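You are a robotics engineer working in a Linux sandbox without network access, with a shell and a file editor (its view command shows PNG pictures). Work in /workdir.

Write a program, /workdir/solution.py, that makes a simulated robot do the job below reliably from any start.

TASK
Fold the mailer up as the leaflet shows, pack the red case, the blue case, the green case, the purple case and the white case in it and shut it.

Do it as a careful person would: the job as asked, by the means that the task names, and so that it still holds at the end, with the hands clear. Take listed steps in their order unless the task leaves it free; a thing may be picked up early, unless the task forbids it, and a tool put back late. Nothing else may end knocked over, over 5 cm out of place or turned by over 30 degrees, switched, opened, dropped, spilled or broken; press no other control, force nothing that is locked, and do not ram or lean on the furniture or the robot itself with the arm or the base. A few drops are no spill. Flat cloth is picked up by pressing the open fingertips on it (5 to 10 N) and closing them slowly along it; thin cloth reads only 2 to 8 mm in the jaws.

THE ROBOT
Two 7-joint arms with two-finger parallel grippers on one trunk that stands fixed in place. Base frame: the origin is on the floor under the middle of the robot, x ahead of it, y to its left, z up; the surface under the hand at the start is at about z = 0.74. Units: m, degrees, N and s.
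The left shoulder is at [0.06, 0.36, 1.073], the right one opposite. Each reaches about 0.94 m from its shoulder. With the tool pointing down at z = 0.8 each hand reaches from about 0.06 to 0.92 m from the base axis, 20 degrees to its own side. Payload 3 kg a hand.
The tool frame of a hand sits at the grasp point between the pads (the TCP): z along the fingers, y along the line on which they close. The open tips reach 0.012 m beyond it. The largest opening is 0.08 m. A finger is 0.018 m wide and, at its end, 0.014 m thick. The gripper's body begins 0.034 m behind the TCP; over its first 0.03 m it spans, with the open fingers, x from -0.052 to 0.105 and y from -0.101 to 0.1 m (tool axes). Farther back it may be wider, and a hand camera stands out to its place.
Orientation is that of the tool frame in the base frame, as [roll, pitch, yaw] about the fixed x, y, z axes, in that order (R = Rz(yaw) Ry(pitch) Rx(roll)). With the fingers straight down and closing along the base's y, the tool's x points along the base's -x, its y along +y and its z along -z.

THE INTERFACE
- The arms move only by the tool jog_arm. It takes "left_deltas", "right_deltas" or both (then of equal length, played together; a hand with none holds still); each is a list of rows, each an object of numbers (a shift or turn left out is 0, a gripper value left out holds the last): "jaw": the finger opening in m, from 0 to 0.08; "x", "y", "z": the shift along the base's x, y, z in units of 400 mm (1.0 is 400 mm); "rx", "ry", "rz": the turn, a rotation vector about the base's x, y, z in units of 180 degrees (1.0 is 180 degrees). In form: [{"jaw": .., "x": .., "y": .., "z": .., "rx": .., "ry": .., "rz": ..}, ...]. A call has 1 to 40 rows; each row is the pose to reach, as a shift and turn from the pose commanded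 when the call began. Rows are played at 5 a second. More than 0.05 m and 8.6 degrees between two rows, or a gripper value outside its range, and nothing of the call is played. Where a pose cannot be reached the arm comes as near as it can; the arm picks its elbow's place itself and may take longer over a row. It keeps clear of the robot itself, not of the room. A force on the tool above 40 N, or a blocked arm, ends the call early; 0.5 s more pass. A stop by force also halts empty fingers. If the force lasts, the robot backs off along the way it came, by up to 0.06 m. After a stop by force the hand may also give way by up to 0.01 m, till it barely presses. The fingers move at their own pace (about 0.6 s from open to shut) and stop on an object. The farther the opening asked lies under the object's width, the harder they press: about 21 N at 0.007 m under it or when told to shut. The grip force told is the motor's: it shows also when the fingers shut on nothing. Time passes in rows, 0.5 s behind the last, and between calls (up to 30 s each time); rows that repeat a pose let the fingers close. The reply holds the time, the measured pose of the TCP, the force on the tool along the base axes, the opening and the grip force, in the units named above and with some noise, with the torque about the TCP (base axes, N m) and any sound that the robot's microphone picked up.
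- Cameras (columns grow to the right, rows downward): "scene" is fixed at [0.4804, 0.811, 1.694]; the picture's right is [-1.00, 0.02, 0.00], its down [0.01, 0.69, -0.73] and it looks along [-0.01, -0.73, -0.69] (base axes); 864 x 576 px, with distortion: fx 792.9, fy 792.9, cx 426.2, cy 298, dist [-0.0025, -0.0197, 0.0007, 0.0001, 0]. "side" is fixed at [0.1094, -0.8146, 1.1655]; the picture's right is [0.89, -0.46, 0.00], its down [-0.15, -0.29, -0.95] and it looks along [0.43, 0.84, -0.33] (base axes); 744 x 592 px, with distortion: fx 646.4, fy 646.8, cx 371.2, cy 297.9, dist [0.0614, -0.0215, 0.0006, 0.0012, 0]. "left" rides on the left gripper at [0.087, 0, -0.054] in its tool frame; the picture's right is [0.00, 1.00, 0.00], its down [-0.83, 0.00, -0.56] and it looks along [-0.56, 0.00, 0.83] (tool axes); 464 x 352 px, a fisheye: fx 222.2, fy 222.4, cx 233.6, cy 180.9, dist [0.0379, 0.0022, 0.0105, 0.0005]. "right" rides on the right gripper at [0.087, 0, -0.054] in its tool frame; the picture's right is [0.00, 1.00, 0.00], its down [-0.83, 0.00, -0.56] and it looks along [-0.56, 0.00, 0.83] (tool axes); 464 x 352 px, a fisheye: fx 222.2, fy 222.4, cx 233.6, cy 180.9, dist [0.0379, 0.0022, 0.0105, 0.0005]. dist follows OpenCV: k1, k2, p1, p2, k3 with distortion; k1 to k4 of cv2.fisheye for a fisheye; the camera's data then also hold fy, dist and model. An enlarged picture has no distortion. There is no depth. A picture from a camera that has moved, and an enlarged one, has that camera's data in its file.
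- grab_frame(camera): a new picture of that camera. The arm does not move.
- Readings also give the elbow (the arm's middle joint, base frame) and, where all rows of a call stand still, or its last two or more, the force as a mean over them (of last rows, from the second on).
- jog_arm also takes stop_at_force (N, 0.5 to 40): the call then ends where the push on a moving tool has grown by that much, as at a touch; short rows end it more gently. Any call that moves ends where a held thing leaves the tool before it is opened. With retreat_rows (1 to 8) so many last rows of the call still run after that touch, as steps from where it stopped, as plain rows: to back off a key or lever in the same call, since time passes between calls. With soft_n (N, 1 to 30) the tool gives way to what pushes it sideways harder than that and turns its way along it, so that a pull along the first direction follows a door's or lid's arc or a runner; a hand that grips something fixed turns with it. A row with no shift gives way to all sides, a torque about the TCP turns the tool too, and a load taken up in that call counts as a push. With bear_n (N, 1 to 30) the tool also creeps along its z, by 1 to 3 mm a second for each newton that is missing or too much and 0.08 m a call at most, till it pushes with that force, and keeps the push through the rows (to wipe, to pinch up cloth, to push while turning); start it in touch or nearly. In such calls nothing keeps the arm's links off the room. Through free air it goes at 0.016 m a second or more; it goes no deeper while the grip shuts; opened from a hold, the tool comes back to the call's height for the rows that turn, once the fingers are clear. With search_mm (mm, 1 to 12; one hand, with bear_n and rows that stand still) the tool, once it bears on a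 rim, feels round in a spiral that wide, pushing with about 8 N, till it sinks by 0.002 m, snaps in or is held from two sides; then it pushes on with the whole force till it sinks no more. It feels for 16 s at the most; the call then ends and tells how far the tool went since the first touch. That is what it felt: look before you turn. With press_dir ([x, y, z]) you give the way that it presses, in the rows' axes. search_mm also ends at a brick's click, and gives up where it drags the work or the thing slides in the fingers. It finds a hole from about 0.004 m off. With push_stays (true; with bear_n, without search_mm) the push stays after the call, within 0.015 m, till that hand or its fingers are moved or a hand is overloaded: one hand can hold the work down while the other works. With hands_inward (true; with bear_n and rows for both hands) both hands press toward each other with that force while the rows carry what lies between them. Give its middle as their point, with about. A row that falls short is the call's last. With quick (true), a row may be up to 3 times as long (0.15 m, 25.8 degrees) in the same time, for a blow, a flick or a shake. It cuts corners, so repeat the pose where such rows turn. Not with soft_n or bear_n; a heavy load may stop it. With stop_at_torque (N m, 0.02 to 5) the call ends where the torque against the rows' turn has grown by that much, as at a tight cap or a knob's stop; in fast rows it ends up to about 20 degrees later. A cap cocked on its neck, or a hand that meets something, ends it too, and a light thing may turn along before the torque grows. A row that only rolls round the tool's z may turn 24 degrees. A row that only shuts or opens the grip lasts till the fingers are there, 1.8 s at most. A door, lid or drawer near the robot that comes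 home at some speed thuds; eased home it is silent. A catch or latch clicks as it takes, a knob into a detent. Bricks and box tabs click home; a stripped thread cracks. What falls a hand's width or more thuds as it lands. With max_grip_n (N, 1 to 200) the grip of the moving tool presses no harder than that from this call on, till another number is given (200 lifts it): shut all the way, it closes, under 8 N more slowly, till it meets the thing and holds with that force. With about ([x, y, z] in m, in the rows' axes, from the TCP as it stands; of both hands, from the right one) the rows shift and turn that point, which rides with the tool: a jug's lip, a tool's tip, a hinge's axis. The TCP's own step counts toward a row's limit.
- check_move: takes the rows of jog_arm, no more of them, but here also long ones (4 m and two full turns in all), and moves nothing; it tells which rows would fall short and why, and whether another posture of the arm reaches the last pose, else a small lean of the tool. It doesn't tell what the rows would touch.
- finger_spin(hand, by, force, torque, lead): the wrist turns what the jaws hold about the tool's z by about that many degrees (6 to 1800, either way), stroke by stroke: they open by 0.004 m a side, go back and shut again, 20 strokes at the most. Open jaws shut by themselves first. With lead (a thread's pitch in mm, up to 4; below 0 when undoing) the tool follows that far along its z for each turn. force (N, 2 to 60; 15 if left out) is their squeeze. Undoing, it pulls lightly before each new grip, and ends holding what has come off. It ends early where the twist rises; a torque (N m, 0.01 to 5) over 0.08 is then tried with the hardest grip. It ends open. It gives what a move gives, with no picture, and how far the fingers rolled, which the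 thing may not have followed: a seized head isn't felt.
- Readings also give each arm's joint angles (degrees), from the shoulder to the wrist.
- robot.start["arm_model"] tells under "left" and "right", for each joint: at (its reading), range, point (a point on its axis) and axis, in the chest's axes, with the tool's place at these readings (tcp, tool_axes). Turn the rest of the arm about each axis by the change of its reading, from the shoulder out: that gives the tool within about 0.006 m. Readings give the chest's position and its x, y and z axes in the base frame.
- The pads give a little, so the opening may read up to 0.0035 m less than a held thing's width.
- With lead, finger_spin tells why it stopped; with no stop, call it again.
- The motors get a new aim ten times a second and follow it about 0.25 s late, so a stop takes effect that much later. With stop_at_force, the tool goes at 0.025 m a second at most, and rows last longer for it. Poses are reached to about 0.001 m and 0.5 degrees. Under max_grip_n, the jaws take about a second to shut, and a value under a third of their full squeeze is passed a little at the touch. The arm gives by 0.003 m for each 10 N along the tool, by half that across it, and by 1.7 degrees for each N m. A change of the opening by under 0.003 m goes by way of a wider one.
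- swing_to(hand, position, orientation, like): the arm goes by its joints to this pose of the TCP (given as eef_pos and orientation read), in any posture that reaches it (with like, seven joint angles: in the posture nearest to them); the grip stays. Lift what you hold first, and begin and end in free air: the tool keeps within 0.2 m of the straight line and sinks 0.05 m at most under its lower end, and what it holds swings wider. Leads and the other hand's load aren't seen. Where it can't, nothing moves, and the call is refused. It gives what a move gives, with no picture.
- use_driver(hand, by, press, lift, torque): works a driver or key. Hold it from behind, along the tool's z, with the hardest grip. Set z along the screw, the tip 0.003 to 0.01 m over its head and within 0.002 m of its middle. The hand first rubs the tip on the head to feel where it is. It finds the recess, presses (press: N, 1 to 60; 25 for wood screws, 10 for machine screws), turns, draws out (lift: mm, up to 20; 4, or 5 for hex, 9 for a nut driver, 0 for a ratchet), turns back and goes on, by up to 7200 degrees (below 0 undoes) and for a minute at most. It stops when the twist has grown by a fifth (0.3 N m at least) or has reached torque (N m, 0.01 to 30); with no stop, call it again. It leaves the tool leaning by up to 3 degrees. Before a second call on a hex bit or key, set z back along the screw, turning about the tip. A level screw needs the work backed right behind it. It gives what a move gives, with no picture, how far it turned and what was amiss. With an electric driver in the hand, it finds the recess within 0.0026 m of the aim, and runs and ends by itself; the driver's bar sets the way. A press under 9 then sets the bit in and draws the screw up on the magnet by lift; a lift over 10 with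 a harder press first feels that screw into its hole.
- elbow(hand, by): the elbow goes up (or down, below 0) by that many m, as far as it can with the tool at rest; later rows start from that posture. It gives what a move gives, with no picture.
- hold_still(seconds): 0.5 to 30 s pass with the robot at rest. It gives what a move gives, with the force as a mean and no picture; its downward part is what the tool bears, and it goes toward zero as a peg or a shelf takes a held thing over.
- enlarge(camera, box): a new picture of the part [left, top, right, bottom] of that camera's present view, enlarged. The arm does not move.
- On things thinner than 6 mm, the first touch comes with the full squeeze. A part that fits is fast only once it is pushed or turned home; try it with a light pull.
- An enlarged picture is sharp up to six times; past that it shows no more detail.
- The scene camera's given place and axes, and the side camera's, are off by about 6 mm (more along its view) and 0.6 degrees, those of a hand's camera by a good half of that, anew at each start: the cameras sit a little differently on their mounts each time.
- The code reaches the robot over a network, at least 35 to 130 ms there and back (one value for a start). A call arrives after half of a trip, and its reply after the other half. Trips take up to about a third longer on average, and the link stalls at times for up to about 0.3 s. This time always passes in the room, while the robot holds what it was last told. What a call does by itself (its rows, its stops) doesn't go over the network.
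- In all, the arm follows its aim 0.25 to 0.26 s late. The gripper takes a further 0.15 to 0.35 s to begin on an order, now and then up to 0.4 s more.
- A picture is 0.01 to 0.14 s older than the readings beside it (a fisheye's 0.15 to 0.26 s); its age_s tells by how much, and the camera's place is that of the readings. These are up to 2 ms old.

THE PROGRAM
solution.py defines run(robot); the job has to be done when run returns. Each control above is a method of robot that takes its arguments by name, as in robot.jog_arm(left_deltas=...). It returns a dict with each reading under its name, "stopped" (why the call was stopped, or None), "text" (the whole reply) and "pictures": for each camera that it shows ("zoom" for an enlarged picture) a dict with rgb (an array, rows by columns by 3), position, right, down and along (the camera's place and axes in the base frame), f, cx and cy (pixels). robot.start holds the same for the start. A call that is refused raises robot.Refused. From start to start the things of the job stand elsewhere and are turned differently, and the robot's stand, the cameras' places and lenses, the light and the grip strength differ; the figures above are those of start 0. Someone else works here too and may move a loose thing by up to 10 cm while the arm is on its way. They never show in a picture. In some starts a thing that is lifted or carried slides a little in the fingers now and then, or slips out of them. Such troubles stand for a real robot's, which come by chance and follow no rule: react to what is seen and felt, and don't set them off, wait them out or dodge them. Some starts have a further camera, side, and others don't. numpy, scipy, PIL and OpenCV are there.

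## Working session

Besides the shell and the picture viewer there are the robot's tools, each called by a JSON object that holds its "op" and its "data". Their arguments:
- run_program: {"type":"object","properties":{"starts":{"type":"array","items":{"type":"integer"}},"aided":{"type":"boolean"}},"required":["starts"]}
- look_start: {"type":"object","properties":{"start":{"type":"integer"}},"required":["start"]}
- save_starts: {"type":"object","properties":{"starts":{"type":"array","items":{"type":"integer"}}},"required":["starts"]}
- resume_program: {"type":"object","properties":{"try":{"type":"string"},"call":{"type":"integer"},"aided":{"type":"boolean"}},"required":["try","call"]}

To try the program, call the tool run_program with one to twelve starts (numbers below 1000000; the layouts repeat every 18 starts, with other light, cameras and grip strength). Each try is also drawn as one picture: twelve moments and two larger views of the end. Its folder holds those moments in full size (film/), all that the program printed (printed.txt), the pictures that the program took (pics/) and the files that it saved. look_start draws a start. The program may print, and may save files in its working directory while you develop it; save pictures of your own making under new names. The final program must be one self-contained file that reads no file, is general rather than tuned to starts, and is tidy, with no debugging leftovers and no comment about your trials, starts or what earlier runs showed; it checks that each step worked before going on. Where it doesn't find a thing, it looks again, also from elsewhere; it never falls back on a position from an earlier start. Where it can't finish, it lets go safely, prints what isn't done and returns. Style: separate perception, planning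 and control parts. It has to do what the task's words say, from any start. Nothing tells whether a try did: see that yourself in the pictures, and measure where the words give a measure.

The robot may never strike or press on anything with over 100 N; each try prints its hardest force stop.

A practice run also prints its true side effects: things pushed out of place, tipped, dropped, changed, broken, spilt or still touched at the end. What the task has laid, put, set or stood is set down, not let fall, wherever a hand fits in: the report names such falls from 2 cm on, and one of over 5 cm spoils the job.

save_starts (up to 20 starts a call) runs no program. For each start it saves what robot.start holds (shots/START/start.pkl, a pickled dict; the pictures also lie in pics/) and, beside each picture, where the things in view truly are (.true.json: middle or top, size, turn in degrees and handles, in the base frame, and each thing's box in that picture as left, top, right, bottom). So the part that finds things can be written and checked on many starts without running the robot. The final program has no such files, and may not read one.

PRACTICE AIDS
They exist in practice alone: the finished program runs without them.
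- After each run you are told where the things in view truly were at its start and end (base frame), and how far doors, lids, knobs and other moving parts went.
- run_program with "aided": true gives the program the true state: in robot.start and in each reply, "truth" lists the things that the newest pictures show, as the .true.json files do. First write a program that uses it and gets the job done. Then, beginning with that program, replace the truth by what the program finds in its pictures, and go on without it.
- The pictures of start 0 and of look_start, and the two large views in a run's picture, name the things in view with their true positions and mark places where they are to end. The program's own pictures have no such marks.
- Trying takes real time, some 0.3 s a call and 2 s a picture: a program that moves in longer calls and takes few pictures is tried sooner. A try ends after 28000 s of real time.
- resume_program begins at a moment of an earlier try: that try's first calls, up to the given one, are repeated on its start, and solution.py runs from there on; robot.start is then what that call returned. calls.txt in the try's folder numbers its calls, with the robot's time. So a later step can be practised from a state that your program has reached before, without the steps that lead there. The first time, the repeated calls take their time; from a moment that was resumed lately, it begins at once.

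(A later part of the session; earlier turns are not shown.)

{"op": "run_program", "data": {"starts": [30,34,35,37,38,39,43,49], "aided": true}}

```text
start 30: the program ran to its end; ended at 827 s after 354 calls; force stops 0; side effects: none; picture: runs/080_start30/film.png
truly, at the start (base frame, m): mailer middle [0.58, 0.129, 0.741], turned -82.0 degrees; red case middle [0.713, 0.365, 0.753], turned -81.0 degrees; mailer inside top [0.582, 0.129, 0.743], turned -82.0 degrees; blue case middle [0.8, 0.303, 0.753], turned 93.0 degrees; green case middle [0.502, 0.311, 0.753], turned -180.0 degrees; purple case middle [0.652, -0.108, 0.753], turned -115.0 degrees; white case middle [0.755, -0.066, 0.753], turned 52.0 degrees; claw ring pattern middle [0.611, 0.537, 0.766], turned -99.0 degrees; claw ring pattern middle [0.611, 0.579, 0.766], turned -87.0 degrees; mailer left side middle [0.564, 0.243, 0.741], turned to 0.0 degrees (shut 90.0, open 0.0); mailer left front ear middle [0.489, 0.232, 0.741], turned to 0.0 degrees (shut 90.0, open 0.0); claw ring pattern middle [0.611, 0.621, 0.766], turned -95.0 degrees; mailer left back ear middle [0.638, 0.253, 0.741], turned to 0.0 degrees (shut 90.0, open 0.0); drilled block middle [0.634, 0.6, 0.747], turned -90.0 degrees; casting flask middle [0.784, 0.53, 0.816], turned 90.0 degrees; claw ring pattern middle [0.611, 0.663, 0.766], turned -83.0 degrees
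truly, at the end (base frame, m): mailer middle [0.497, 0.104, 0.741], turned -89.0 degrees; red case middle [0.521, 0.15, 0.756], turned -89.0 degrees; mailer inside top [0.498, 0.104, 0.743], turned -89.0 degrees; blue case middle [0.476, 0.15, 0.756], turned 91.0 degrees; green case middle [0.48, 0.057, 0.756], turned -180.0 degrees; purple case middle [0.524, 0.055, 0.756], turned -89.0 degrees; white case middle [0.501, 0.101, 0.756], turned -179.0 degrees; mailer left lid wing middle [0.501, 0.195, 0.764], turned to 93.9 degrees (shut 90.0, open 0.0); mailer left side middle [0.495, 0.2, 0.76], turned to 90.6 degrees (shut 90.0, open 0.0); mailer left back ear middle [0.549, 0.179, 0.76], turned to 89.2 degrees (shut 90.0, open 0.0); mailer left front ear middle [0.442, 0.177, 0.76], turned to 89.5 degrees (shut 90.0, open 0.0); wooden cloth tray middle [0.614, -0.27, 0.76], turned -90.0 degrees; mailer lid middle [0.504, 0.104, 0.777], turned to 95.3 degrees (shut 90.0, open 0.0); mailer wall top middle [0.443, 0.103, 0.779], turned to 79.5 degrees (shut 90.0, open 0.0); mailer lid flap middle [0.452, 0.103, 0.762], turned to 83.8 degrees (shut 90.0, open 0.0); mailer inner wall middle [0.447, 0.103, 0.762], turned to 99.2 degrees (shut 90.0, open 0.0)
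truly, parts that move: mailer left side turns from 90 (shut) to 0 (open) degrees: 0 at the start, 0 to 157.2 on the way, 90.6 at the end; mailer left front ear turns from 90 (shut) to 0 (open) degrees: 0 at the start, -68.4 to 149.4 on the way, 89.5 at the end; mailer left back ear turns from 90 (shut) to 0 (open) degrees: 0 at the start, -68.3 to 151.3 on the way, 89.2 at the end; mailer back wall turns from 90 (shut) to 0 (open) degrees: -0 at the start, -4.7 to 90.9 on the way, 86.1 at the end; mailer front wall turns from 90 (shut) to 0 (open) degrees: -0 at the start, -0 to 91.6 on the way, 89.3 at the end; mailer wall top turns from 90 (shut) to 0 (open) degrees: -0 at the start, -0 to 99 on the way, 79.5 at the end; mailer inner wall turns from 90 (shut) to 0 (open) degrees: 0 at the start, 0 to 109.3 on the way, 99.2 at the end; mailer right side turns from 90 (shut) to 0 (open) degrees: 0 at the start, 0 to 157.2 on the way, 91.8 at the end

start 34: the program ran to its end; ended at 947 s after 413 calls; force stops 0; side effects: none; picture: runs/080_start34/film.png
truly, at the start (base frame, m): mailer middle [0.587, 0.114, 0.741], turned -110.0 degrees; red case middle [0.63, 0.307, 0.753], turned -150.0 degrees; mailer inside top [0.588, 0.113, 0.743], turned -110.0 degrees; blue case middle [0.557, 0.307, 0.753], turned -52.0 degrees; green case middle [0.817, 0.286, 0.753], turned -79.0 degrees; purple case middle [0.726, -0.135, 0.753], turned 71.0 degrees; white case middle [0.83, -0.117, 0.753], turned 29.0 degrees; mailer right side middle [0.548, 0.005, 0.741], turned to 0.0 degrees (shut 90.0, open 0.0); mailer right back ear middle [0.618, -0.019, 0.741], turned to 0.0 degrees (shut 90.0, open 0.0); mailer right front ear middle [0.477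, 0.031, 0.741], turned to 0.0 degrees (shut 90.0, open 0.0); mailer right lid wing middle [0.69, -0.035, 0.741], turned to 0.0 degrees (shut 90.0, open 0.0); wooden cloth tray middle [0.664, -0.27, 0.76], turned -90.0 degrees; mailer left front ear middle [0.554, 0.247, 0.741], turned to 0.0 degrees (shut 90.0, open 0.0); mailer back wall middle [0.658, 0.088, 0.741], turned to -0.0 degrees (shut 90.0, open 0.0); claw ring pattern middle [0.661, 0.537, 0.766], turned -99.0 degrees; mailer front wall middle [0.516, 0.139, 0.741], turned to -0.0 degrees (shut 90.0, open 0.0)
truly, at the end (base frame, m): mailer middle [0.55, 0.106, 0.741], turned -88.0 degrees; red case middle [0.574, 0.153, 0.756], turned -178.0 degrees; mailer inside top [0.552, 0.106, 0.743], turned -88.0 degrees; blue case middle [0.528, 0.151, 0.756], turned -88.0 degrees; green case middle [0.579, 0.06, 0.756], turned -89.0 degrees; purple case middle [0.536, 0.06, 0.756], turned 1.0 degrees; white case middle [0.556, 0.108, 0.756], turned -178.0 degrees; mailer left lid wing middle [0.553, 0.197, 0.763], turned to 94.0 degrees (shut 90.0, open 0.0); mailer left side middle [0.547, 0.202, 0.76], turned to 90.8 degrees (shut 90.0, open 0.0); mailer left front ear middle [0.495, 0.178, 0.76], turned to 89.5 degrees (shut 90.0, open 0.0); mailer left back ear middle [0.602, 0.182, 0.76], turned to 89.2 degrees (shut 90.0, open 0.0); mailer wall top middle [0.497, 0.104, 0.779], turned to 81.0 degrees (shut 90.0, open 0.0); mailer lid middle [0.558, 0.106, 0.777], turned to 95.8 degrees (shut 90.0, open 0.0); wooden cloth tray middle [0.664, -0.27, 0.76], turned -90.0 degrees; mailer inner wall middle [0.5, 0.105, 0.761], turned to 97.7 degrees (shut 90.0, open 0.0); mailer lid flap middle [0.505,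 0.105, 0.761], turned to 83.4 degrees (shut 90.0, open 0.0)
truly, parts that move: mailer right side turns from 90 (shut) to 0 (open) degrees: 0 at the start, 0 to 157.3 on the way, 91.8 at the end; mailer right back ear turns from 90 (shut) to 0 (open) degrees: 0 at the start, -68.8 to 154.7 on the way, 89.3 at the end; mailer right front ear turns from 90 (shut) to 0 (open) degrees: 0 at the start, -68.9 to 151.9 on the way, 89.5 at the end; mailer right lid wing turns from 90 (shut) to 0 (open) degrees: 0 at the start, 0 to 160.2 on the way, 94.6 at the end; mailer left front ear turns from 90 (shut) to 0 (open) degrees: 0 at the start, -54.1 to 149.5 on the way, 89.5 at the end; mailer back wall turns from 90 (shut) to 0 (open) degrees: -0 at the start, -3.4 to 90.7 on the way, 86.2 at the end; mailer front wall turns from 90 (shut) to 0 (open) degrees: -0 at the start, -0 to 91.5 on the way, 89.2 at the end; mailer wall top turns from 90 (shut) to 0 (open) degrees: -0 at the start, -0.5 to 99 on the way, 81 at the end
Looking again: the finger slipped over the edge of the card

start 35: the program ran to its end; ended at 892 s after 377 calls; force stops 0; side effects: none; picture: runs/080_start35/film.png
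truly, at the start (base frame, m): mailer middle [0.554, 0.025, 0.741], turned -105.0 degrees; red case middle [0.465, 0.237, 0.753], turned 150.0 degrees; mailer inside top [0.556, 0.025, 0.743], turned -105.0 degrees; blue case middle [0.662, 0.213, 0.753], turned 30.0 degrees; green case middle [0.826, 0.091, 0.753], turned 2.0 degrees; purple case middle [0.523, -0.152, 0.753], turned -89.0 degrees; white case middle [0.697, -0.232, 0.753], turned -113.0 degrees; claw ring pattern middle [0.611, 0.437, 0.766], turned -99.0 degrees; wooden cloth tray middle [0.614, -0.37, 0.76], turned -90.0 degrees; mailer left front ear middle [0.511, 0.156, 0.741], turned to 0.0 degrees (shut 90.0, open 0.0); claw ring pattern middle [0.611, 0.479, 0.766], turned -87.0 degrees; mailer left side middle [0.584, 0.136, 0.741], turned to 0.0 degrees (shut 90.0, open 0.0); claw ring pattern middle [0.611, 0.521, 0.766], turned -95.0 degrees; mailer right lid wing middle [0.67, -0.115, 0.741], turned to 0.0 degrees (shut 90.0, open 0.0); mailer right back ear middle [0.597, -0.105, 0.741], turned to 0.0 degrees (shut 90.0, open 0.0); drilled block middle [0.634, 0.5, 0.747], turned -90.0 degrees
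truly, at the end (base frame, m): mailer middle [0.505, 0.005, 0.741], turned -90.0 degrees; red case middle [0.487, 0.051, 0.756], turned 91.0 degrees; mailer inside top [0.507, 0.005, 0.743], turned -90.0 degrees; blue case middle [0.532, 0.052, 0.756], turned 91.0 degrees; green case middle [0.533, -0.04, 0.756], turned 90.0 degrees; purple case middle [0.489, -0.041, 0.756], turned -90.0 degrees; white case middle [0.512, 0.006, 0.756], turned -90.0 degrees; wooden cloth tray middle [0.614, -0.37, 0.76], turned -90.0 degrees; claw ring pattern middle [0.611, 0.437, 0.766], turned -99.0 degrees; claw ring pattern middle [0.611, 0.479, 0.766], turned -87.0 degrees; mailer left side middle [0.505, 0.102, 0.76], turned to 90.7 degrees (shut 90.0, open 0.0); mailer left lid wing middle [0.51, 0.097, 0.763], turned to 93.2 degrees (shut 90.0, open 0.0); mailer right side middle [0.506, -0.091, 0.76], turned to 91.8 degrees (shut 90.0, open 0.0); mailer right lid wing middle [0.512, -0.086, 0.763], turned to 93.2 degrees (shut 90.0, open 0.0); mailer left front ear middle [0.451, 0.078, 0.76], turned to 89.5 degrees (shut 90.0, open 0.0); mailer left back ear middle [0.558, 0.081, 0.76], turned to 89.2 degrees (shut 90.0, open 0.0)
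truly, parts that move: mailer left front ear turns from 90 (shut) to 0 (open) degrees: 0 at the start, -68.3 to 142.3 on the way, 89.5 at the end; mailer left side turns from 90 (shut) to 0 (open) degrees: 0 at the start, 0 to 157.2 on the way, 90.7 at the end; mailer right lid wing turns from 90 (shut) to 0 (open) degrees: 0 at the start, 0 to 157.8 on the way, 93.2 at the end; mailer right back ear turns from 90 (shut) to 0 (open) degrees: 0 at the start, -67.2 to 164.9 on the way, 89.3 at the end; mailer right side turns from 90 (shut) to 0 (open) degrees: 0 at the start, 0 to 156.8 on the way, 91.8 at the end; mailer left back ear turns from 90 (shut) to 0 (open) degrees: 0 at the start, -68.3 to 158.6 on the way, 89.2 at the end; mailer front wall turns from 90 (shut) to 0 (open) degrees: -0 at the start, -0 to 91.7 on the way, 89.3 at the end; mailer right front ear turns from 90 (shut) to 0 (open) degrees: 0 at the start, -67.2 to 154.5 on the way, 89.5 at the end

start 37: the program ran to its end; ended at 883 s after 371 calls; force stops 0; side effects: none; picture: runs/080_start37/film.png
truly, at the start (base frame, m): mailer middle [0.562, 0.04, 0.741], turned -105.0 degrees; red case middle [0.412, 0.189, 0.753], turned -14.0 degrees; mailer inside top [0.564, 0.04, 0.743], turned -105.0 degrees; blue case middle [0.744, 0.205, 0.753], turned -24.0 degrees; green case middle [0.631, 0.214, 0.753], turned -130.0 degrees; purple case middle [0.65, -0.189, 0.753], turned 41.0 degrees; white case middle [0.568, -0.203, 0.753], turned -154.0 degrees; mailer left front ear middle [0.518, 0.171, 0.741], turned to 0.0 degrees (shut 90.0, open 0.0); mailer left side middle [0.591, 0.152, 0.741], turned to 0.0 degrees (shut 90.0, open 0.0); mailer inner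 wall middle [0.447, 0.07, 0.741], turned to -0.0 degrees (shut 90.0, open 0.0); mailer wall top middle [0.468, 0.065, 0.741], turned to -0.0 degrees (shut 90.0, open 0.0); mailer right side middle [0.533, -0.071, 0.741], turned to 0.0 degrees (shut 90.0, open 0.0); mailer front wall middle [0.489, 0.059, 0.741], turned to -0.0 degrees (shut 90.0, open 0.0); mailer right back ear middle [0.605, -0.09, 0.741], turned to 0.0 degrees (shut 90.0, open 0.0); mailer right front ear middle [0.459, -0.051, 0.741], turned to 0.0 degrees (shut 90.0, open 0.0); mailer left back ear middle [0.663, 0.132, 0.741], turned to 0.0 degrees (shut 90.0, open 0.0)
truly, at the end (base frame, m): mailer middle [0.449, 0.004, 0.741], turned -88.0 degrees; red case middle [0.427, 0.049, 0.756], turned 3.0 degrees; mailer inside top [0.45, 0.004, 0.743], turned -88.0 degrees; blue case middle [0.473, 0.052, 0.756], turned 3.0 degrees; green case middle [0.476, -0.044, 0.756], turned -178.0 degrees; purple case middle [0.43, -0.044, 0.756], turned -88.0 degrees; white case middle [0.453, 0.003, 0.756], turned -88.0 degrees; wooden cloth tray middle [0.564, -0.37, 0.76], turned -90.0 degrees; claw ring pattern middle [0.561, 0.437, 0.766], turned -99.0 degrees; claw ring pattern middle [0.561, 0.479, 0.766], turned -87.0 degrees; mailer left lid wing middle [0.45, 0.094, 0.763], turned to 95.5 degrees (shut 90.0, open 0.0); mailer left side middle [0.445, 0.1, 0.76], turned to 90.5 degrees (shut 90.0, open 0.0); casting flask middle [0.734, 0.43, 0.816], turned 90.0 degrees; mailer right side middle [0.453, -0.092, 0.76], turned to 91.8 degrees (shut 90.0, open 0.0); mailer right lid wing middle [0.458, -0.087, 0.763], turned to 95.6 degrees (shut 90.0, open 0.0); claw ring pattern middle [0.561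, 0.521, 0.766], turned -95.0 degrees
truly, parts that move: mailer left front ear turns from 90 (shut) to 0 (open) degrees: 0 at the start, -66.2 to 145.6 on the way, 89.5 at the end; mailer left side turns from 90 (shut) to 0 (open) degrees: 0 at the start, 0 to 156.5 on the way, 90.5 at the end; mailer inner wall turns from 90 (shut) to 0 (open) degrees: -0 at the start, -0.3 to 106.1 on the way, 98.7 at the end; mailer wall top turns from 90 (shut) to 0 (open) degrees: -0 at the start, -0.5 to 98.9 on the way, 80 at the end; mailer right side turns from 90 (shut) to 0 (open) degrees: 0 at the start, -0.1 to 156.7 on the way, 91.8 at the end; mailer front wall turns from 90 (shut) to 0 (open) degrees: -0 at the start, -0 to 91.4 on the way, 89.3 at the end; mailer right back ear turns from 90 (shut) to 0 (open) degrees: 0 at the start, -66.8 to 164.4 on the way, 89.3 at the end; mailer right front ear turns from 90 (shut) to 0 (open) degrees: 0 at the start, -66.9 to 153 on the way, 89.5 at the end

start 38: the program ran to its end; ended at 830 s after 337 calls; force stops 0; side effects: none; picture: runs/080_start38/film.png
truly, at the start (base frame, m): mailer middle [0.475, 0.051, 0.741], turned -59.0 degrees; red case middle [0.431, 0.257, 0.753], turned 66.0 degrees; mailer inside top [0.477, 0.052, 0.743], turned -59.0 degrees; blue case middle [0.532, 0.301, 0.753], turned 43.0 degrees; green case middle [0.66, 0.266, 0.753], turned 142.0 degrees; purple case middle [0.492, -0.165, 0.753], turned 76.0 degrees; white case middle [0.705, -0.128, 0.753], turned -162.0 degrees; claw ring pattern middle [0.561, 0.487, 0.766], turned -99.0 degrees; claw ring pattern middle [0.561, 0.529, 0.766], turned -87.0 degrees; casting flask middle [0.734, 0.48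, 0.816], turned 90.0 degrees; claw ring pattern middle [0.561, 0.571, 0.766], turned -95.0 degrees; drilled block middle [0.584, 0.55, 0.747], turned -90.0 degrees; mailer right side middle [0.535, -0.048, 0.741], turned to 0.0 degrees (shut 90.0, open 0.0); mailer right front ear middle [0.469, -0.087, 0.741], turned to 0.0 degrees (shut 90.0, open 0.0); crest ring pattern middle [0.607, 0.613, 0.766], turned -83.0 degrees; claw ring pattern middle [0.561, 0.613, 0.766], turned -83.0 degrees
truly, at the end (base frame, m): mailer middle [0.446, 0.053, 0.741], turned -92.0 degrees; red case middle [0.429, 0.102, 0.756], turned 89.0 degrees; mailer inside top [0.448, 0.053, 0.743], turned -92.0 degrees; blue case middle [0.474, 0.1, 0.756], turned -1.0 degrees; green case middle [0.471, 0.007, 0.756], turned 88.0 degrees; purple case middle [0.424, 0.01, 0.756], turned 88.0 degrees; white case middle [0.451, 0.055, 0.756], turned -92.0 degrees; wooden cloth tray middle [0.564, -0.32, 0.76], turned -90.0 degrees; mailer left lid wing middle [0.454, 0.144, 0.764], turned to 93.3 degrees (shut 90.0, open 0.0); mailer left side middle [0.449, 0.15, 0.76], turned to 90.8 degrees (shut 90.0, open 0.0); mailer left back ear middle [0.502, 0.127, 0.759], turned to 89.2 degrees (shut 90.0, open 0.0); claw ring pattern middle [0.561, 0.487, 0.766], turned -99.0 degrees; mailer left front ear middle [0.395, 0.128, 0.76], turned to 89.5 degrees (shut 90.0, open 0.0); claw ring pattern middle [0.561, 0.529, 0.766], turned -87.0 degrees; mailer lid middle [0.454, 0.053, 0.777], turned to 95.5 degrees (shut 90.0, open 0.0); casting flask middle [0.734, 0.48, 0.816], turned 90.0 degrees
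truly, parts that move: mailer right side turns from 90 (shut) to 0 (open) degrees: 0 at the start, 0 to 156.7 on the way, 90.4 at the end; mailer right front ear turns from 90 (shut) to 0 (open) degrees: 0 at the start, -67 to 147.2 on the way, 89.5 at the end; mailer lid turns from 90 (shut) to 0 (open) degrees: -0 at the start, -0.9 to 95.5 on the way, 95.5 at the end; mailer back wall turns from 90 (shut) to 0 (open) degrees: -0 at the start, -3.8 to 91.1 on the way, 86.1 at the end; mailer left lid wing turns from 90 (shut) to 0 (open) degrees: 0 at the start, 0 to 158.1 on the way, 93.3 at the end; mailer lid flap turns from 90 (shut) to 0 (open) degrees: 0 at the start, 0 to 112.7 on the way, 83.6 at the end; mailer left back ear turns from 90 (shut) to 0 (open) degrees: 0 at the start, -70.6 to 162.5 on the way, 89.2 at the end; mailer right lid wing turns from 90 (shut) to 0 (open) degrees: 0 at the start, 0 to 158.2 on the way, 93.2 at the end

start 39: the program ran to its end; ended at 890 s after 370 calls; force stops 0; side effects: none; picture: runs/080_start39/film.png
truly, at the start (base frame, m): mailer middle [0.48, 0.032, 0.741], turned 105.0 degrees; red case middle [0.535, 0.22, 0.753], turned 174.0 degrees; mailer inside top [0.478, 0.031, 0.743], turned 105.0 degrees; blue case middle [0.721, 0.056, 0.753], turned -71.0 degrees; green case middle [0.665, 0.14, 0.753], turned 166.0 degrees; purple case middle [0.594, -0.279, 0.753], turned 117.0 degrees; white case middle [0.696, -0.177, 0.753], turned -125.0 degrees; mailer left back ear middle [0.437, -0.098, 0.741], turned to 0.0 degrees (shut 90.0, open 0.0); mailer left side middle [0.509, -0.08, 0.741], turned to 0.0 degrees (shut 90.0, open 0.0); mailer right front ear middle [0.524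, 0.162, 0.741], turned to 0.0 degrees (shut 90.0, open 0.0); mailer left lid wing middle [0.364, -0.108, 0.741], turned to 0.0 degrees (shut 90.0, open 0.0); mailer right side middle [0.451, 0.143, 0.741], turned to 0.0 degrees (shut 90.0, open 0.0); wooden cloth tray middle [0.564, -0.42, 0.76], turned -90.0 degrees; mailer left front ear middle [0.582, -0.06, 0.741], turned to -0.0 degrees (shut 90.0, open 0.0); claw ring pattern middle [0.561, 0.387, 0.766], turned -99.0 degrees; mailer right back ear middle [0.379, 0.124, 0.741], turned to 0.0 degrees (shut 90.0, open 0.0)
truly, at the end (base frame, m): mailer middle [0.446, -0.042, 0.741], turned -95.0 degrees; red case middle [0.735, 0.106, 0.758], turned -175.0 degrees; mailer inside top [0.447, -0.042, 0.743], turned -95.0 degrees; blue case middle [0.721, 0.056, 0.753], turned -71.0 degrees; green case middle [0.665, 0.14, 0.753], turned 166.0 degrees; purple case middle [0.594, -0.279, 0.753], turned 117.0 degrees; white case middle [0.696, -0.177, 0.753], turned -125.0 degrees; mailer left lid wing middle [0.586, 0.038, 0.792], turned to 94.4 degrees (shut 90.0, open 0.0); mailer right side middle [0.438, -0.138, 0.76], turned to 90.0 degrees (shut 90.0, open 0.0); mailer lid flap middle [0.628, -0.057, 0.816], turned to 65.0 degrees (shut 90.0, open 0.0); mailer right lid wing middle [0.571, -0.144, 0.792], turned to 93.1 degrees (shut 90.0, open 0.0); mailer leaflet middle [0.879, -0.064, 0.873], turned -88.0 degrees; mailer right back ear middle [0.495, -0.122, 0.76], turned to 82.2 degrees (shut 90.0, open 0.0); mailer right front ear middle [0.386, -0.111, 0.76], turned to 89.5 degrees (shut 90.0, open 0.0); mailer lid middle [0.582, -0.053, 0.779], turned to 0.6 degrees (shut 90.0, open 0.0); mailer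 wall top middle [0.392, -0.037, 0.779], turned to 80.2 degrees (shut 90.0, open 0.0)
truly, parts that move: mailer left back ear turns from 90 (shut) to 0 (open) degrees: 0 at the start, -70.1 to 163.9 on the way, 94.5 at the end; mailer left side turns from 90 (shut) to 0 (open) degrees: 0 at the start, 0 to 157.7 on the way, 91.9 at the end; mailer right front ear turns from 90 (shut) to 0 (open) degrees: 0 at the start, -70.7 to 154.3 on the way, 89.5 at the end; mailer left lid wing turns from 90 (shut) to 0 (open) degrees: 0 at the start, 0 to 158.1 on the way, 94.4 at the end; mailer right side turns from 90 (shut) to 0 (open) degrees: 0 at the start, 0 to 157.9 on the way, 90 at the end; mailer left front ear turns from 90 (shut) to 0 (open) degrees: -0 at the start, -70.1 to 153.1 on the way, 89.5 at the end; mailer right back ear turns from 90 (shut) to 0 (open) degrees: 0 at the start, -70.7 to 141.9 on the way, 82.2 at the end; mailer inner wall turns from 90 (shut) to 0 (open) degrees: 0 at the start, 0 to 108.9 on the way, 98.5 at the end
Looking again: a pose was out of reach
FAILED the red case was not found

start 43: the program ran to its end; ended at 861 s after 373 calls; force stops 0; side effects: none; picture: runs/080_start43/film.png
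truly, at the start (base frame, m): mailer middle [0.642, 0.082, 0.741], turned -83.0 degrees; red case middle [0.598, 0.284, 0.753], turned -169.0 degrees; mailer inside top [0.643, 0.083, 0.743], turned -83.0 degrees; blue case middle [0.788, 0.307, 0.753], turned 107.0 degrees; green case middle [0.861, 0.273, 0.753], turned 75.0 degrees; purple case middle [0.737, -0.12, 0.753], turned -52.0 degrees; white case middle [0.659, -0.12, 0.753], turned -176.0 degrees; mailer right front ear middle [0.58, -0.041, 0.741], turned to 0.0 degrees (shut 90.0, open 0.0); mailer right side middle [0.655, -0.032, 0.741], turned to 0.0 degrees (shut 90.0, open 0.0); claw ring pattern middle [0.711, 0.537, 0.766], turned -99.0 degrees; wooden cloth tray middle [0.714, -0.27, 0.76], turned -90.0 degrees; mailer right back ear middle [0.729, -0.023, 0.741], turned to 0.0 degrees (shut 90.0, open 0.0); mailer left side middle [0.628, 0.197, 0.741], turned to 0.0 degrees (shut 90.0, open 0.0); mailer left front ear middle [0.553, 0.188, 0.741], turned to 0.0 degrees (shut 90.0, open 0.0); claw ring pattern middle [0.711, 0.579, 0.766], turned -87.0 degrees; mailer left back ear middle [0.702, 0.205, 0.741], turned to 0.0 degrees (shut 90.0, open 0.0)
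truly, at the end (base frame, m): mailer middle [0.596, 0.084, 0.741], turned -92.0 degrees; red case middle [0.577, 0.131, 0.756], turned 179.0 degrees; mailer inside top [0.597, 0.084, 0.743], turned -92.0 degrees; blue case middle [0.623, 0.13, 0.756], turned 180.0 degrees; green case middle [0.621, 0.037, 0.756], turned 89.0 degrees; purple case middle [0.574, 0.04, 0.756], turned 178.0 degrees; white case middle [0.601, 0.085, 0.756], turned 179.0 degrees; mailer left front ear middle [0.544, 0.159, 0.759], turned to 89.5 degrees (shut 90.0, open 0.0); mailer left side middle [0.598, 0.18, 0.76], turned to 91.3 degrees (shut 90.0, open 0.0); mailer left lid wing middle [0.604, 0.176, 0.763], turned to 93.0 degrees (shut 90.0, open 0.0); mailer wall top middle [0.542, 0.086, 0.779], turned to 78.8 degrees (shut 90.0, open 0.0); mailer left back ear middle [0.651, 0.158, 0.759], turned to 89.3 degrees (shut 90.0, open 0.0); mailer inner wall middle [0.546, 0.086, 0.762], turned to 99.8 degrees (shut 90.0, open 0.0); mailer front wall middle [0.539, 0.086, 0.76], turned to 89.3 degrees (shut 90.0, open 0.0); mailer lid middle [0.603, 0.084, 0.777], turned to 95.8 degrees (shut 90.0, open 0.0); mailer lid flap middle [0.551, 0.086, 0.761], turned to 83.3 degrees (shut 90.0, open 0.0)
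truly, parts that move: mailer right front ear turns from 90 (shut) to 0 (open) degrees: 0 at the start, -68.3 to 149.3 on the way, 89.5 at the end; mailer right side turns from 90 (shut) to 0 (open) degrees: 0 at the start, 0 to 157.2 on the way, 90.4 at the end; mailer right back ear turns from 90 (shut) to 0 (open) degrees: 0 at the start, -68.3 to 154.1 on the way, 89.2 at the end; mailer left side turns from 90 (shut) to 0 (open) degrees: 0 at the start, 0 to 156.2 on the way, 91.3 at the end; mailer left front ear turns from 90 (shut) to 0 (open) degrees: 0 at the start, -65.2 to 150.6 on the way, 89.5 at the end; mailer left back ear turns from 90 (shut) to 0 (open) degrees: 0 at the start, -65.1 to 165.9 on the way, 89.3 at the end; mailer front wall turns from 90 (shut) to 0 (open) degrees: -0 at the start, -0 to 91.6 on the way, 89.3 at the end; mailer wall top turns from 90 (shut) to 0 (open) degrees: -0 at the start, -0.6 to 99 on the way, 78.8 at the end
Looking again: a pose was out of reach

start 49: the program ran to its end; ended at 934 s after 396 calls; force stops 0; side effects: none; picture: runs/080_start49/film.png
truly, at the start (base frame, m): mailer middle [0.659, -0.095, 0.741], turned -107.0 degrees; red case middle [0.594, 0.107, 0.753], turned -44.0 degrees; mailer inside top [0.661, -0.096, 0.743], turned -107.0 degrees; blue case middle [0.77, 0.106, 0.753], turned -120.0 degrees; green case middle [0.7, 0.117, 0.753], turned -161.0 degrees; purple case middle [0.859, -0.291, 0.753], turned -78.0 degrees; white case middle [0.731, -0.323, 0.753], turned -137.0 degrees; claw ring pattern middle [0.711, 0.337, 0.766], turned -99.0 degrees; claw ring pattern middle [0.711, 0.379, 0.766], turned -87.0 degrees; claw ring pattern middle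 [0.711, 0.421, 0.766], turned -95.0 degrees; casting flask middle [0.884, 0.33, 0.816], turned 90.0 degrees; drilled block middle [0.734, 0.4, 0.747], turned -90.0 degrees; mailer right front ear middle [0.552, -0.182, 0.741], turned to 0.0 degrees (shut 90.0, open 0.0); mailer right side middle [0.625, -0.205, 0.741], turned to 0.0 degrees (shut 90.0, open 0.0); claw ring pattern middle [0.711, 0.463, 0.766], turned -83.0 degrees; mailer left front ear middle [0.62, 0.037, 0.741], turned to 0.0 degrees (shut 90.0, open 0.0)
truly, at the end (base frame, m): mailer middle [0.594, -0.101, 0.741], turned -90.0 degrees; red case middle [0.575, -0.055, 0.756], turned -89.0 degrees; mailer inside top [0.596, -0.101, 0.743], turned -90.0 degrees; blue case middle [0.62, -0.055, 0.756], turned 1.0 degrees; green case middle [0.62, -0.148, 0.756], turned -90.0 degrees; purple case middle [0.576, -0.149, 0.756], turned 180.0 degrees; white case middle [0.598, -0.102, 0.756], turned 0.0 degrees; mailer right front ear middle [0.541, -0.174, 0.759], turned to 89.5 degrees (shut 90.0, open 0.0); mailer right side middle [0.595, -0.197, 0.76], turned to 91.8 degrees (shut 90.0, open 0.0); mailer right lid wing middle [0.6, -0.192, 0.763], turned to 93.9 degrees (shut 90.0, open 0.0); mailer wall top middle [0.541, -0.101, 0.779], turned to 80.8 degrees (shut 90.0, open 0.0); mailer right back ear middle [0.648, -0.175, 0.759], turned to 89.3 degrees (shut 90.0, open 0.0); claw ring pattern middle [0.711, 0.337, 0.766], turned -99.0 degrees; mailer inner wall middle [0.545, -0.101, 0.761], turned to 98.0 degrees (shut 90.0, open 0.0); mailer front wall middle [0.537, -0.101, 0.76], turned to 89.3 degrees (shut 90.0, open 0.0); mailer lid middle [0.602, -0.101, 0.777], turned to 95.8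 degrees (shut 90.0, open 0.0)
truly, parts that move: mailer right front ear turns from 90 (shut) to 0 (open) degrees: 0 at the start, -68.4 to 155 on the way, 89.5 at the end; mailer right side turns from 90 (shut) to 0 (open) degrees: 0 at the start, 0 to 157.2 on the way, 91.8 at the end; mailer left front ear turns from 90 (shut) to 0 (open) degrees: 0 at the start, -55.3 to 151.6 on the way, 89.5 at the end; mailer front wall turns from 90 (shut) to 0 (open) degrees: -0 at the start, -0 to 91.7 on the way, 89.3 at the end; mailer wall top turns from 90 (shut) to 0 (open) degrees: -0 at the start, -0.4 to 99 on the way, 80.8 at the end; mailer inner wall turns from 90 (shut) to 0 (open) degrees: -0 at the start, -0.4 to 107.9 on the way, 98 at the end; mailer right back ear turns from 90 (shut) to 0 (open) degrees: 0 at the start, -68.3 to 164.2 on the way, 89.3 at the end; mailer back wall turns from 90 (shut) to 0 (open) degrees: -0 at the start, -0.1 to 91.2 on the way, 86.2 at the end
Looking again: a pose was out of reach
```

```bash
cd /workdir; ./lg 080 | grep -v "  mailer"; for d in runs/080*; do ./lg $(basename $d) 8 | grep -E "tuck|==" | sed -n '1p;4,9p' | cut -c1-150 | sed 's/tuck_flap<shut_lid//; s/ j[0-9./]*//g'; done
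```

```text
== 080_start30
#### END 354 827 s
  TRUE clicks 2 fw=89 wt=80 iw=99 bw=86 l=95 f=84 s+=92 fe+=90 be+=89 w+=94 s-=91 fe-=90 be-=89 w-=94 | r[-46.  25.  16.] b[-46. -20.  16.] g[ 47. -18.  16.] p[49. 26. 16.] w[ 3.  4. 16.]
== 080_start34
  PRINT Looking again: the finger slipped over the edge of the card
#### END 413 947 s
  TRUE clicks 2 fw=89 wt=81 iw=98 bw=86 l=96 f=83 s+=92 fe+=90 be+=89 w+=95 s-=91 fe-=90 be-=89 w-=94 | r[-46.  26.  16.] b[-46. -20.  16.] g[47. 27. 16.] p[ 45. -16.  16.] w[-2.  6. 16.]
== 080_start35
#### END 377 892 s
  TRUE clicks 2 fw=89 wt=80 iw=99 bw=86 l=96 f=83 s+=92 fe+=90 be+=89 w+=93 s-=91 fe-=90 be-=89 w-=93 | r[-46. -18.  16.] b[-47.  27.  16.] g[45. 28. 16.] p[ 46. -16.  16.] w[-1.  7. 16.]
== 080_start37
#### END 371 883 s
  TRUE clicks 2 fw=89 wt=80 iw=99 bw=86 l=96 f=83 s+=92 fe+=90 be+=89 w+=96 s-=90 fe-=90 be-=89 w-=96 | r[-46. -20.  16.] b[-47.  26.  16.] g[49. 25. 16.] p[ 47. -21.  16.] w[ 1.  4. 16.]
== 080_start38
#### END 337 830 s
  TRUE clicks 2 fw=89 wt=81 iw=98 bw=86 l=96 f=84 s+=90 fe+=90 be+=89 w+=93 s-=91 fe-=90 be-=89 w-=93 | r[-48. -19.  16.] b[-48.  26.  16.] g[45. 27. 16.] p[ 44. -20.  16.] w[-2.  5. 16.]
== 080_start39
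343 848s move_case<pack_case |r 730,85.8,67.8 F-1,0,-1 j36.2/35 r[ 1  0 10] t0 |  right hand OOR: row 5 (row 5: the arm is stretched; short by 0.013 m and 0.0 degrees)
344 853s move_case<pack_case |r 721,98.6,69.1 F-0,-0,-0 j36.2/35 r[1 0 9] t0 |  right hand OOR: row 23 (row 23: the arm is stretched; short by 0.011 m and 0.0 degrees)
345 855s lower_case<move_case |r 720,97.8,49.4 F-0,-0,-0 j36.2/35 r[1 0 9] t0 |  right hand OOR: row 5 (row 5: the arm is stretched; short by 0.005 m and 0.0 degrees)
  PRINT Looking again: a pose was out of reach
#### FAILED the red case was not found
  PRINT FAILED the red case was not found
  TRUE clicks 2 fw=89 wt=80 iw=98 bw=25 l=1 f=65 s+=90 fe+=90 be+=82 w+=93 s-=92 fe-=90 be-=94 w-=94 | r[-173.  275.   18.] b[-122.  265.   13.] g[-200.  202.   13.] p[223. 168.  13.] w[113. 261.  13.
== 080_start43
366 832s shut_lid<shut |l 1,97.2,107.7 F1,-1,-0 j0.1/31 |  left hand OOR: row 12 (row 12: the arm is stretched; short by 0.02 m and 1.0 degrees)
  PRINT Looking again: a pose was out of reach
367 833s _cross<travel |l -2,95.9,180.2 F0,-0,0 j0.1/32 |  left hand OOR: row 3 (row 3: the arm is stretched; short by 0.021 m and 0.0 degrees)
#### END 373 861 s
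  TRUE clicks 2 fw=89 wt=79 iw=100 bw=86 l=96 f=83 s+=90 fe+=90 be+=89 w+=92 s-=91 fe-=90 be-=89 w-=93 | r[-46. -21.  16.] b[-47.  25.  16.] g[46. 27. 16.] p[ 45. -20.  16.] w[-1.  5. 16.]
== 080_start49
389 917s shut_lid<shut |r 0,106.9,107.0 F0,0,-1 j0.1/23 | be-=89 right hand OOR: row 12 (row 12: the arm is stretched; short by 0.011 m and 1.0 degrees)
  PRINT Looking again: a pose was out of reach
390 918s _cross<travel |r 1,106.9,171.3 F0,-1,0 j0.1/23 |  right hand OOR: row 3 (row 3: the arm is stretched; short by 0.03 m and 0.0 degrees)
#### END 396 934 s
  TRUE clicks 2 fw=89 wt=81 iw=98 bw=86 l=96 f=83 s+=92 fe+=90 be+=89 w+=94 s-=91 fe-=90 be-=89 w-=94 | r[-46. -19.  16.] b[-46.  26.  16.] g[47. 26. 16.] p[ 48. -18.  16.] w[ 1.  4. 16.]
== 080_start30
338 789s  |l y18.0 F5 |r -0,-55.2,72.2 F1,-5,0 | f=106
339 791s  |l 0,17.2,72.4 F1,4,4 |r -0,-51.7,64.8 F0,-4,-0 | l=66 f=116
340 792s  |l 0,16.1,69.4 F2,4,5 |r 0,-53.8,61.3 F-0,-4,-1 | l=70 f=114
341 794s  |l -0,15.5,66.6 F2,4,6 |r -1,-56.1,59.1 F0,-5,-1 | l=75 f=108
342 795s  |l 0,15.5,64.5 F0,4,5 |r 0,-57.3,55.4 F-1,-5,-1 | l=78 f=104 be+=89
343 796s  |l -1,13.5,61.6 F1,4,5 |r 0,-58.5,54.4 F-0,-5,-1 | bw=88 l=84 f=92
== 080_start34
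397 911s  |l y17.6 F5 |r 1,-54.7,71.1 F0,-4,1 | l=65 f=106
398 913s  |l 0,17.8,71.3 F0,4,2 |r 0,-51.8,64.0 F-1,-4,0 | l=68 f=113
399 914s  |l 0,17.1,69.7 F0,4,4 |r 0,-53.9,61.4 F0,-3,-1 | f=110
400 916s  |l -0,16.1,67.1 F-1,5,5 |r -1,-55.2,59.2 F0,-4,-1 | l=73
401 917s  |l -0,14.9,65.3 F1,5,5 |r 0,-56.8,55.5 F-0,-4,-1 | l=76 f=107
402 918s  |l 0,14.2,60.8 F-0,4,4 |r -1,-58.1,54.8 F-0,-4,0 | bw=88 l=85 f=92
== 080_start35
361 856s  |l y18.4 F4 |r -0,-55.3,70.1 F1,-4,1 | f=102
362 857s  |l -0,18.5,72.0 F2,5,6 |r 0,-51.6,65.0 F-0,-4,-1 | l=66 f=112
363 858s  |l 0,16.4,68.5 F0,5,4 |r -0,-53.3,62.6 F-0,-5,-0 | l=72
364 860s  |l -0,15.7,66.7 F-0,6,5 |r -1,-55.5,58.4 F0,-5,-1 | l=74 f=105
365 861s  |l 0,15.2,64.8 F-0,5,5 |r 0,-57.4,55.6 F-1,-5,-1 | l=76 f=100
366 863s  |l 0,14.6,63.5 F1,6,6 |r -0,-58.3,53.4 F0,-6,-2 | f=98
== 080_start37
354 843s  |l y17.7 F4 |r 0,-54.8,71.2 F0,-5,-0 | f=108
355 845s  |l 0,19.1,71.5 F1,3,5 |r -0,-51.5,64.0 F-0,-4,-1 | l=67 f=113
356 846s  |l 0,18.0,68.9 F1,4,6 |r 0,-52.1,62.5 F-0,-5,-1 | l=71 f=115
357 847s  |l 0,16.7,67.1 F1,4,7 |r -0,-54.0,58.4 F0,-4,-2 | 
358 849s  |l -0,17.0,63.7 F2,4,5 |r 0,-55.9,55.8 F0,-5,-1 | l=78 f=107
359 850s  |l -1,16.0,62.8 F-1,4,6 |r 0,-58.7,53.8 F1,-5,-1 | f=98
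== 080_start38
321 792s  |l y17.8 F5 |r 0,-54.5,70.0 F0,-4,-1 | f=108
322 794s  |l 0,18.0,72.3 F-1,4,6 |r -1,-52.3,65.0 F0,-4,-1 | l=65 f=112
323 795s  |l 0,16.6,69.1 F-0,4,5 |r -0,-53.8,62.6 F-0,-4,-0 | l=70
324 797s  |l 0,16.4,66.9 F1,3,6 |r 0,-54.7,58.5 F-1,-5,-2 | l=74
325 798s  |l 0,15.5,64.5 F-0,4,6 |r 0,-56.1,55.6 F0,-5,-2 | l=77 f=108
326 800s  |l -0,14.2,61.1 F1,4,4 |r 0,-58.2,54.3 F0,-4,-0 | bw=88 l=84 f=93
== 080_start39
== 080_start43
355 811s  |l y17.6 F5 |r -0,-56.1,71.6 F-0,-4,-1 | f=99
356 812s  |l 0,17.8,72.0 F1,4,4 |r 0,-51.7,64.9 F0,-4,-0 | l=67 f=112
357 814s  |l -0,15.1,69.4 F1,4,4 |r 0,-54.7,62.2 F0,-5,-0 | l=70
358 815s  |l 0,15.8,66.2 F-1,4,5 |r -1,-55.5,58.6 F-0,-5,-1 | bw=88 l=77 f=105
359 816s  |l -0,15.1,65.0 F0,4,3 |r -0,-57.4,55.5 F-1,-4,-0 | f=100
360 818s  |l -0,13.8,62.0 F-0,3,4 |r 1,-58.0,54.8 F-0,-2,0 | l=84 f=92
== 080_start49
378 896s  |l 0,-55.5,70.3 F1,-5,-1 |r y17.4 F5 | f=106
379 897s  |l 0,-51.8,64.7 F0,-5,-1 |r -0,17.8,72.2 F-1,4,4 | l=66 f=116
380 898s  |l -0,-53.5,61.2 F0,-4,-1 |r -0,16.3,70.2 F-1,3,6 | l=69
381 900s  |l -0,-55.7,59.3 F0,-5,-1 |r -0,16.1,66.3 F-1,4,6 | bw=89 l=76 f=109 be-=95
382 901s  |l -0,-57.6,54.8 F0,-4,-2 |r -0,14.9,64.6 F-1,4,5 | f=105
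383 903s  |l 1,-58.8,55.3 F-0,-4,-0 |r 0,13.2,61.8 F-0,3,3 | l=83 f=93
```

```bash
cd /workdir && wc -l src/* && cat mk && cat dev/ed.py && ./lg 080_start39 7 | cut -c1-220 | head -120
```

```text
  158 src/a_geom.py
  428 src/b_see.py
  387 src/c_plan.py
  555 src/d_ctrl.py
  357 src/e_job.py
 1885 total
#!/usr/bin/env python3
"""mk final | mk dev [last] | mk dev last run first [extra.py]"""
import sys,glob,pickle,zlib,base64
src=''.join(open(f).read() for f in sorted(glob.glob('/workdir/src/[a-e]_*.py')))
a=sys.argv[1:]; extra=''.join(open(x).read() for x in a if x.endswith('.py')); a=[x for x in a if not x.endswith('.py')]
if a[0]=='dev':
    last=int(a[1]) if len(a)>1 else 8; first=0; st=None
    if len(a)>2:
        d=glob.glob('/workdir/runs/'+a[2]+'*')[0]; first=int(a[3]); S=pickle.load(open(d+'/states.pkl','rb'))[first]
        st=base64.b64encode(zlib.compress(pickle.dumps(S))).decode(); print('resume',d,'call',S['n'])
    src+=open('/workdir/dev/debug.py').read()+f'FIRST,LAST,STATE={first},{last},{st!r}\n'+extra
compile(src,'solution.py','exec'); open('/workdir/solution.py','w').write(src)
B,C,D,J,A='src/b_see.py','src/c_plan.py','src/d_ctrl.py','src/e_job.py','src/a_geom.py'
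def sub(f,a,b):
    s=open(f).read(); assert s.count(a)==1,(f,s.count(a),a); open(f,'w').write(s.replace(a,b))
def between(f,a,b,new):
    """replace from a up to (not including) b"""
    s=open(f).read(); assert s.count(a)==1,(f,s.count(a),a); i=s.index(a); j=s.index(b,i+1) if b else len(s); open(f,'w').write(s[:i]+new+s[j:])
== 080_start39
#### 7 packing the cases (call 336, 830 s)
  CASES  red:[722. -25.] m0.80 e1.1 a0
339 839s make_way<pack_case |l -470,1.6,200.4 F0,-1,-0 j79.9/0 | 
340 842s move_case<pack_case |r 722,-24.5,22.7 F0,-1,0 j51.4/0 r[ 1 -1 10] t0 | 
341 844s grip<move_case |r 722,-24.4,22.8 F0,-0,-0 j36.2/35 r[ 1  1 10] t0 | 
342 846s move_case<pack_case |r 721,-24.5,68.1 F1,0,-0 j36.2/35 r[1 0 9] t0 | 
343 848s move_case<pack_case |r 730,85.8,67.8 F-1,0,-1 j36.2/35 r[ 1  0 10] t0 |  right hand OOR: row 5 (row 5: the arm is stretched; short by 0.013 m and 0.0 degrees)
344 853s move_case<pack_case |r 721,98.6,69.1 F-0,-0,-0 j36.2/35 r[1 0 9] t0 |  right hand OOR: row 23 (row 23: the arm is stretched; short by 0.011 m and 0.0 degrees)
345 855s lower_case<move_case |r 720,97.8,49.4 F-0,-0,-0 j36.2/35 r[1 0 9] t0 |  right hand OOR: row 5 (row 5: the arm is stretched; short by 0.005 m and 0.0 degrees)
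346 856s lower_case<move_case |r 720,97.9,49.3 F1,-0,1 j36.2/35 r[1 0 9] t0 |  touch
347 858s grip<release_case |r 720,97.9,49.3 F-0,-0,-0 j44.2/0 r[15 -8 31] t90 | 
348 859s release_case<move_case |r 719,98.7,84.7 F-1,-0,-0 j44.2/0 r[16 -7 67] t90 | 
  PRINT Looking again: a pose was out of reach
  FIT 2v matched 0.98 cpu 0.4 err [ 0.6 -0.6  0.3] w+=101/93 w-=103/94
  CASES  red:none
  CASES  red:none
```

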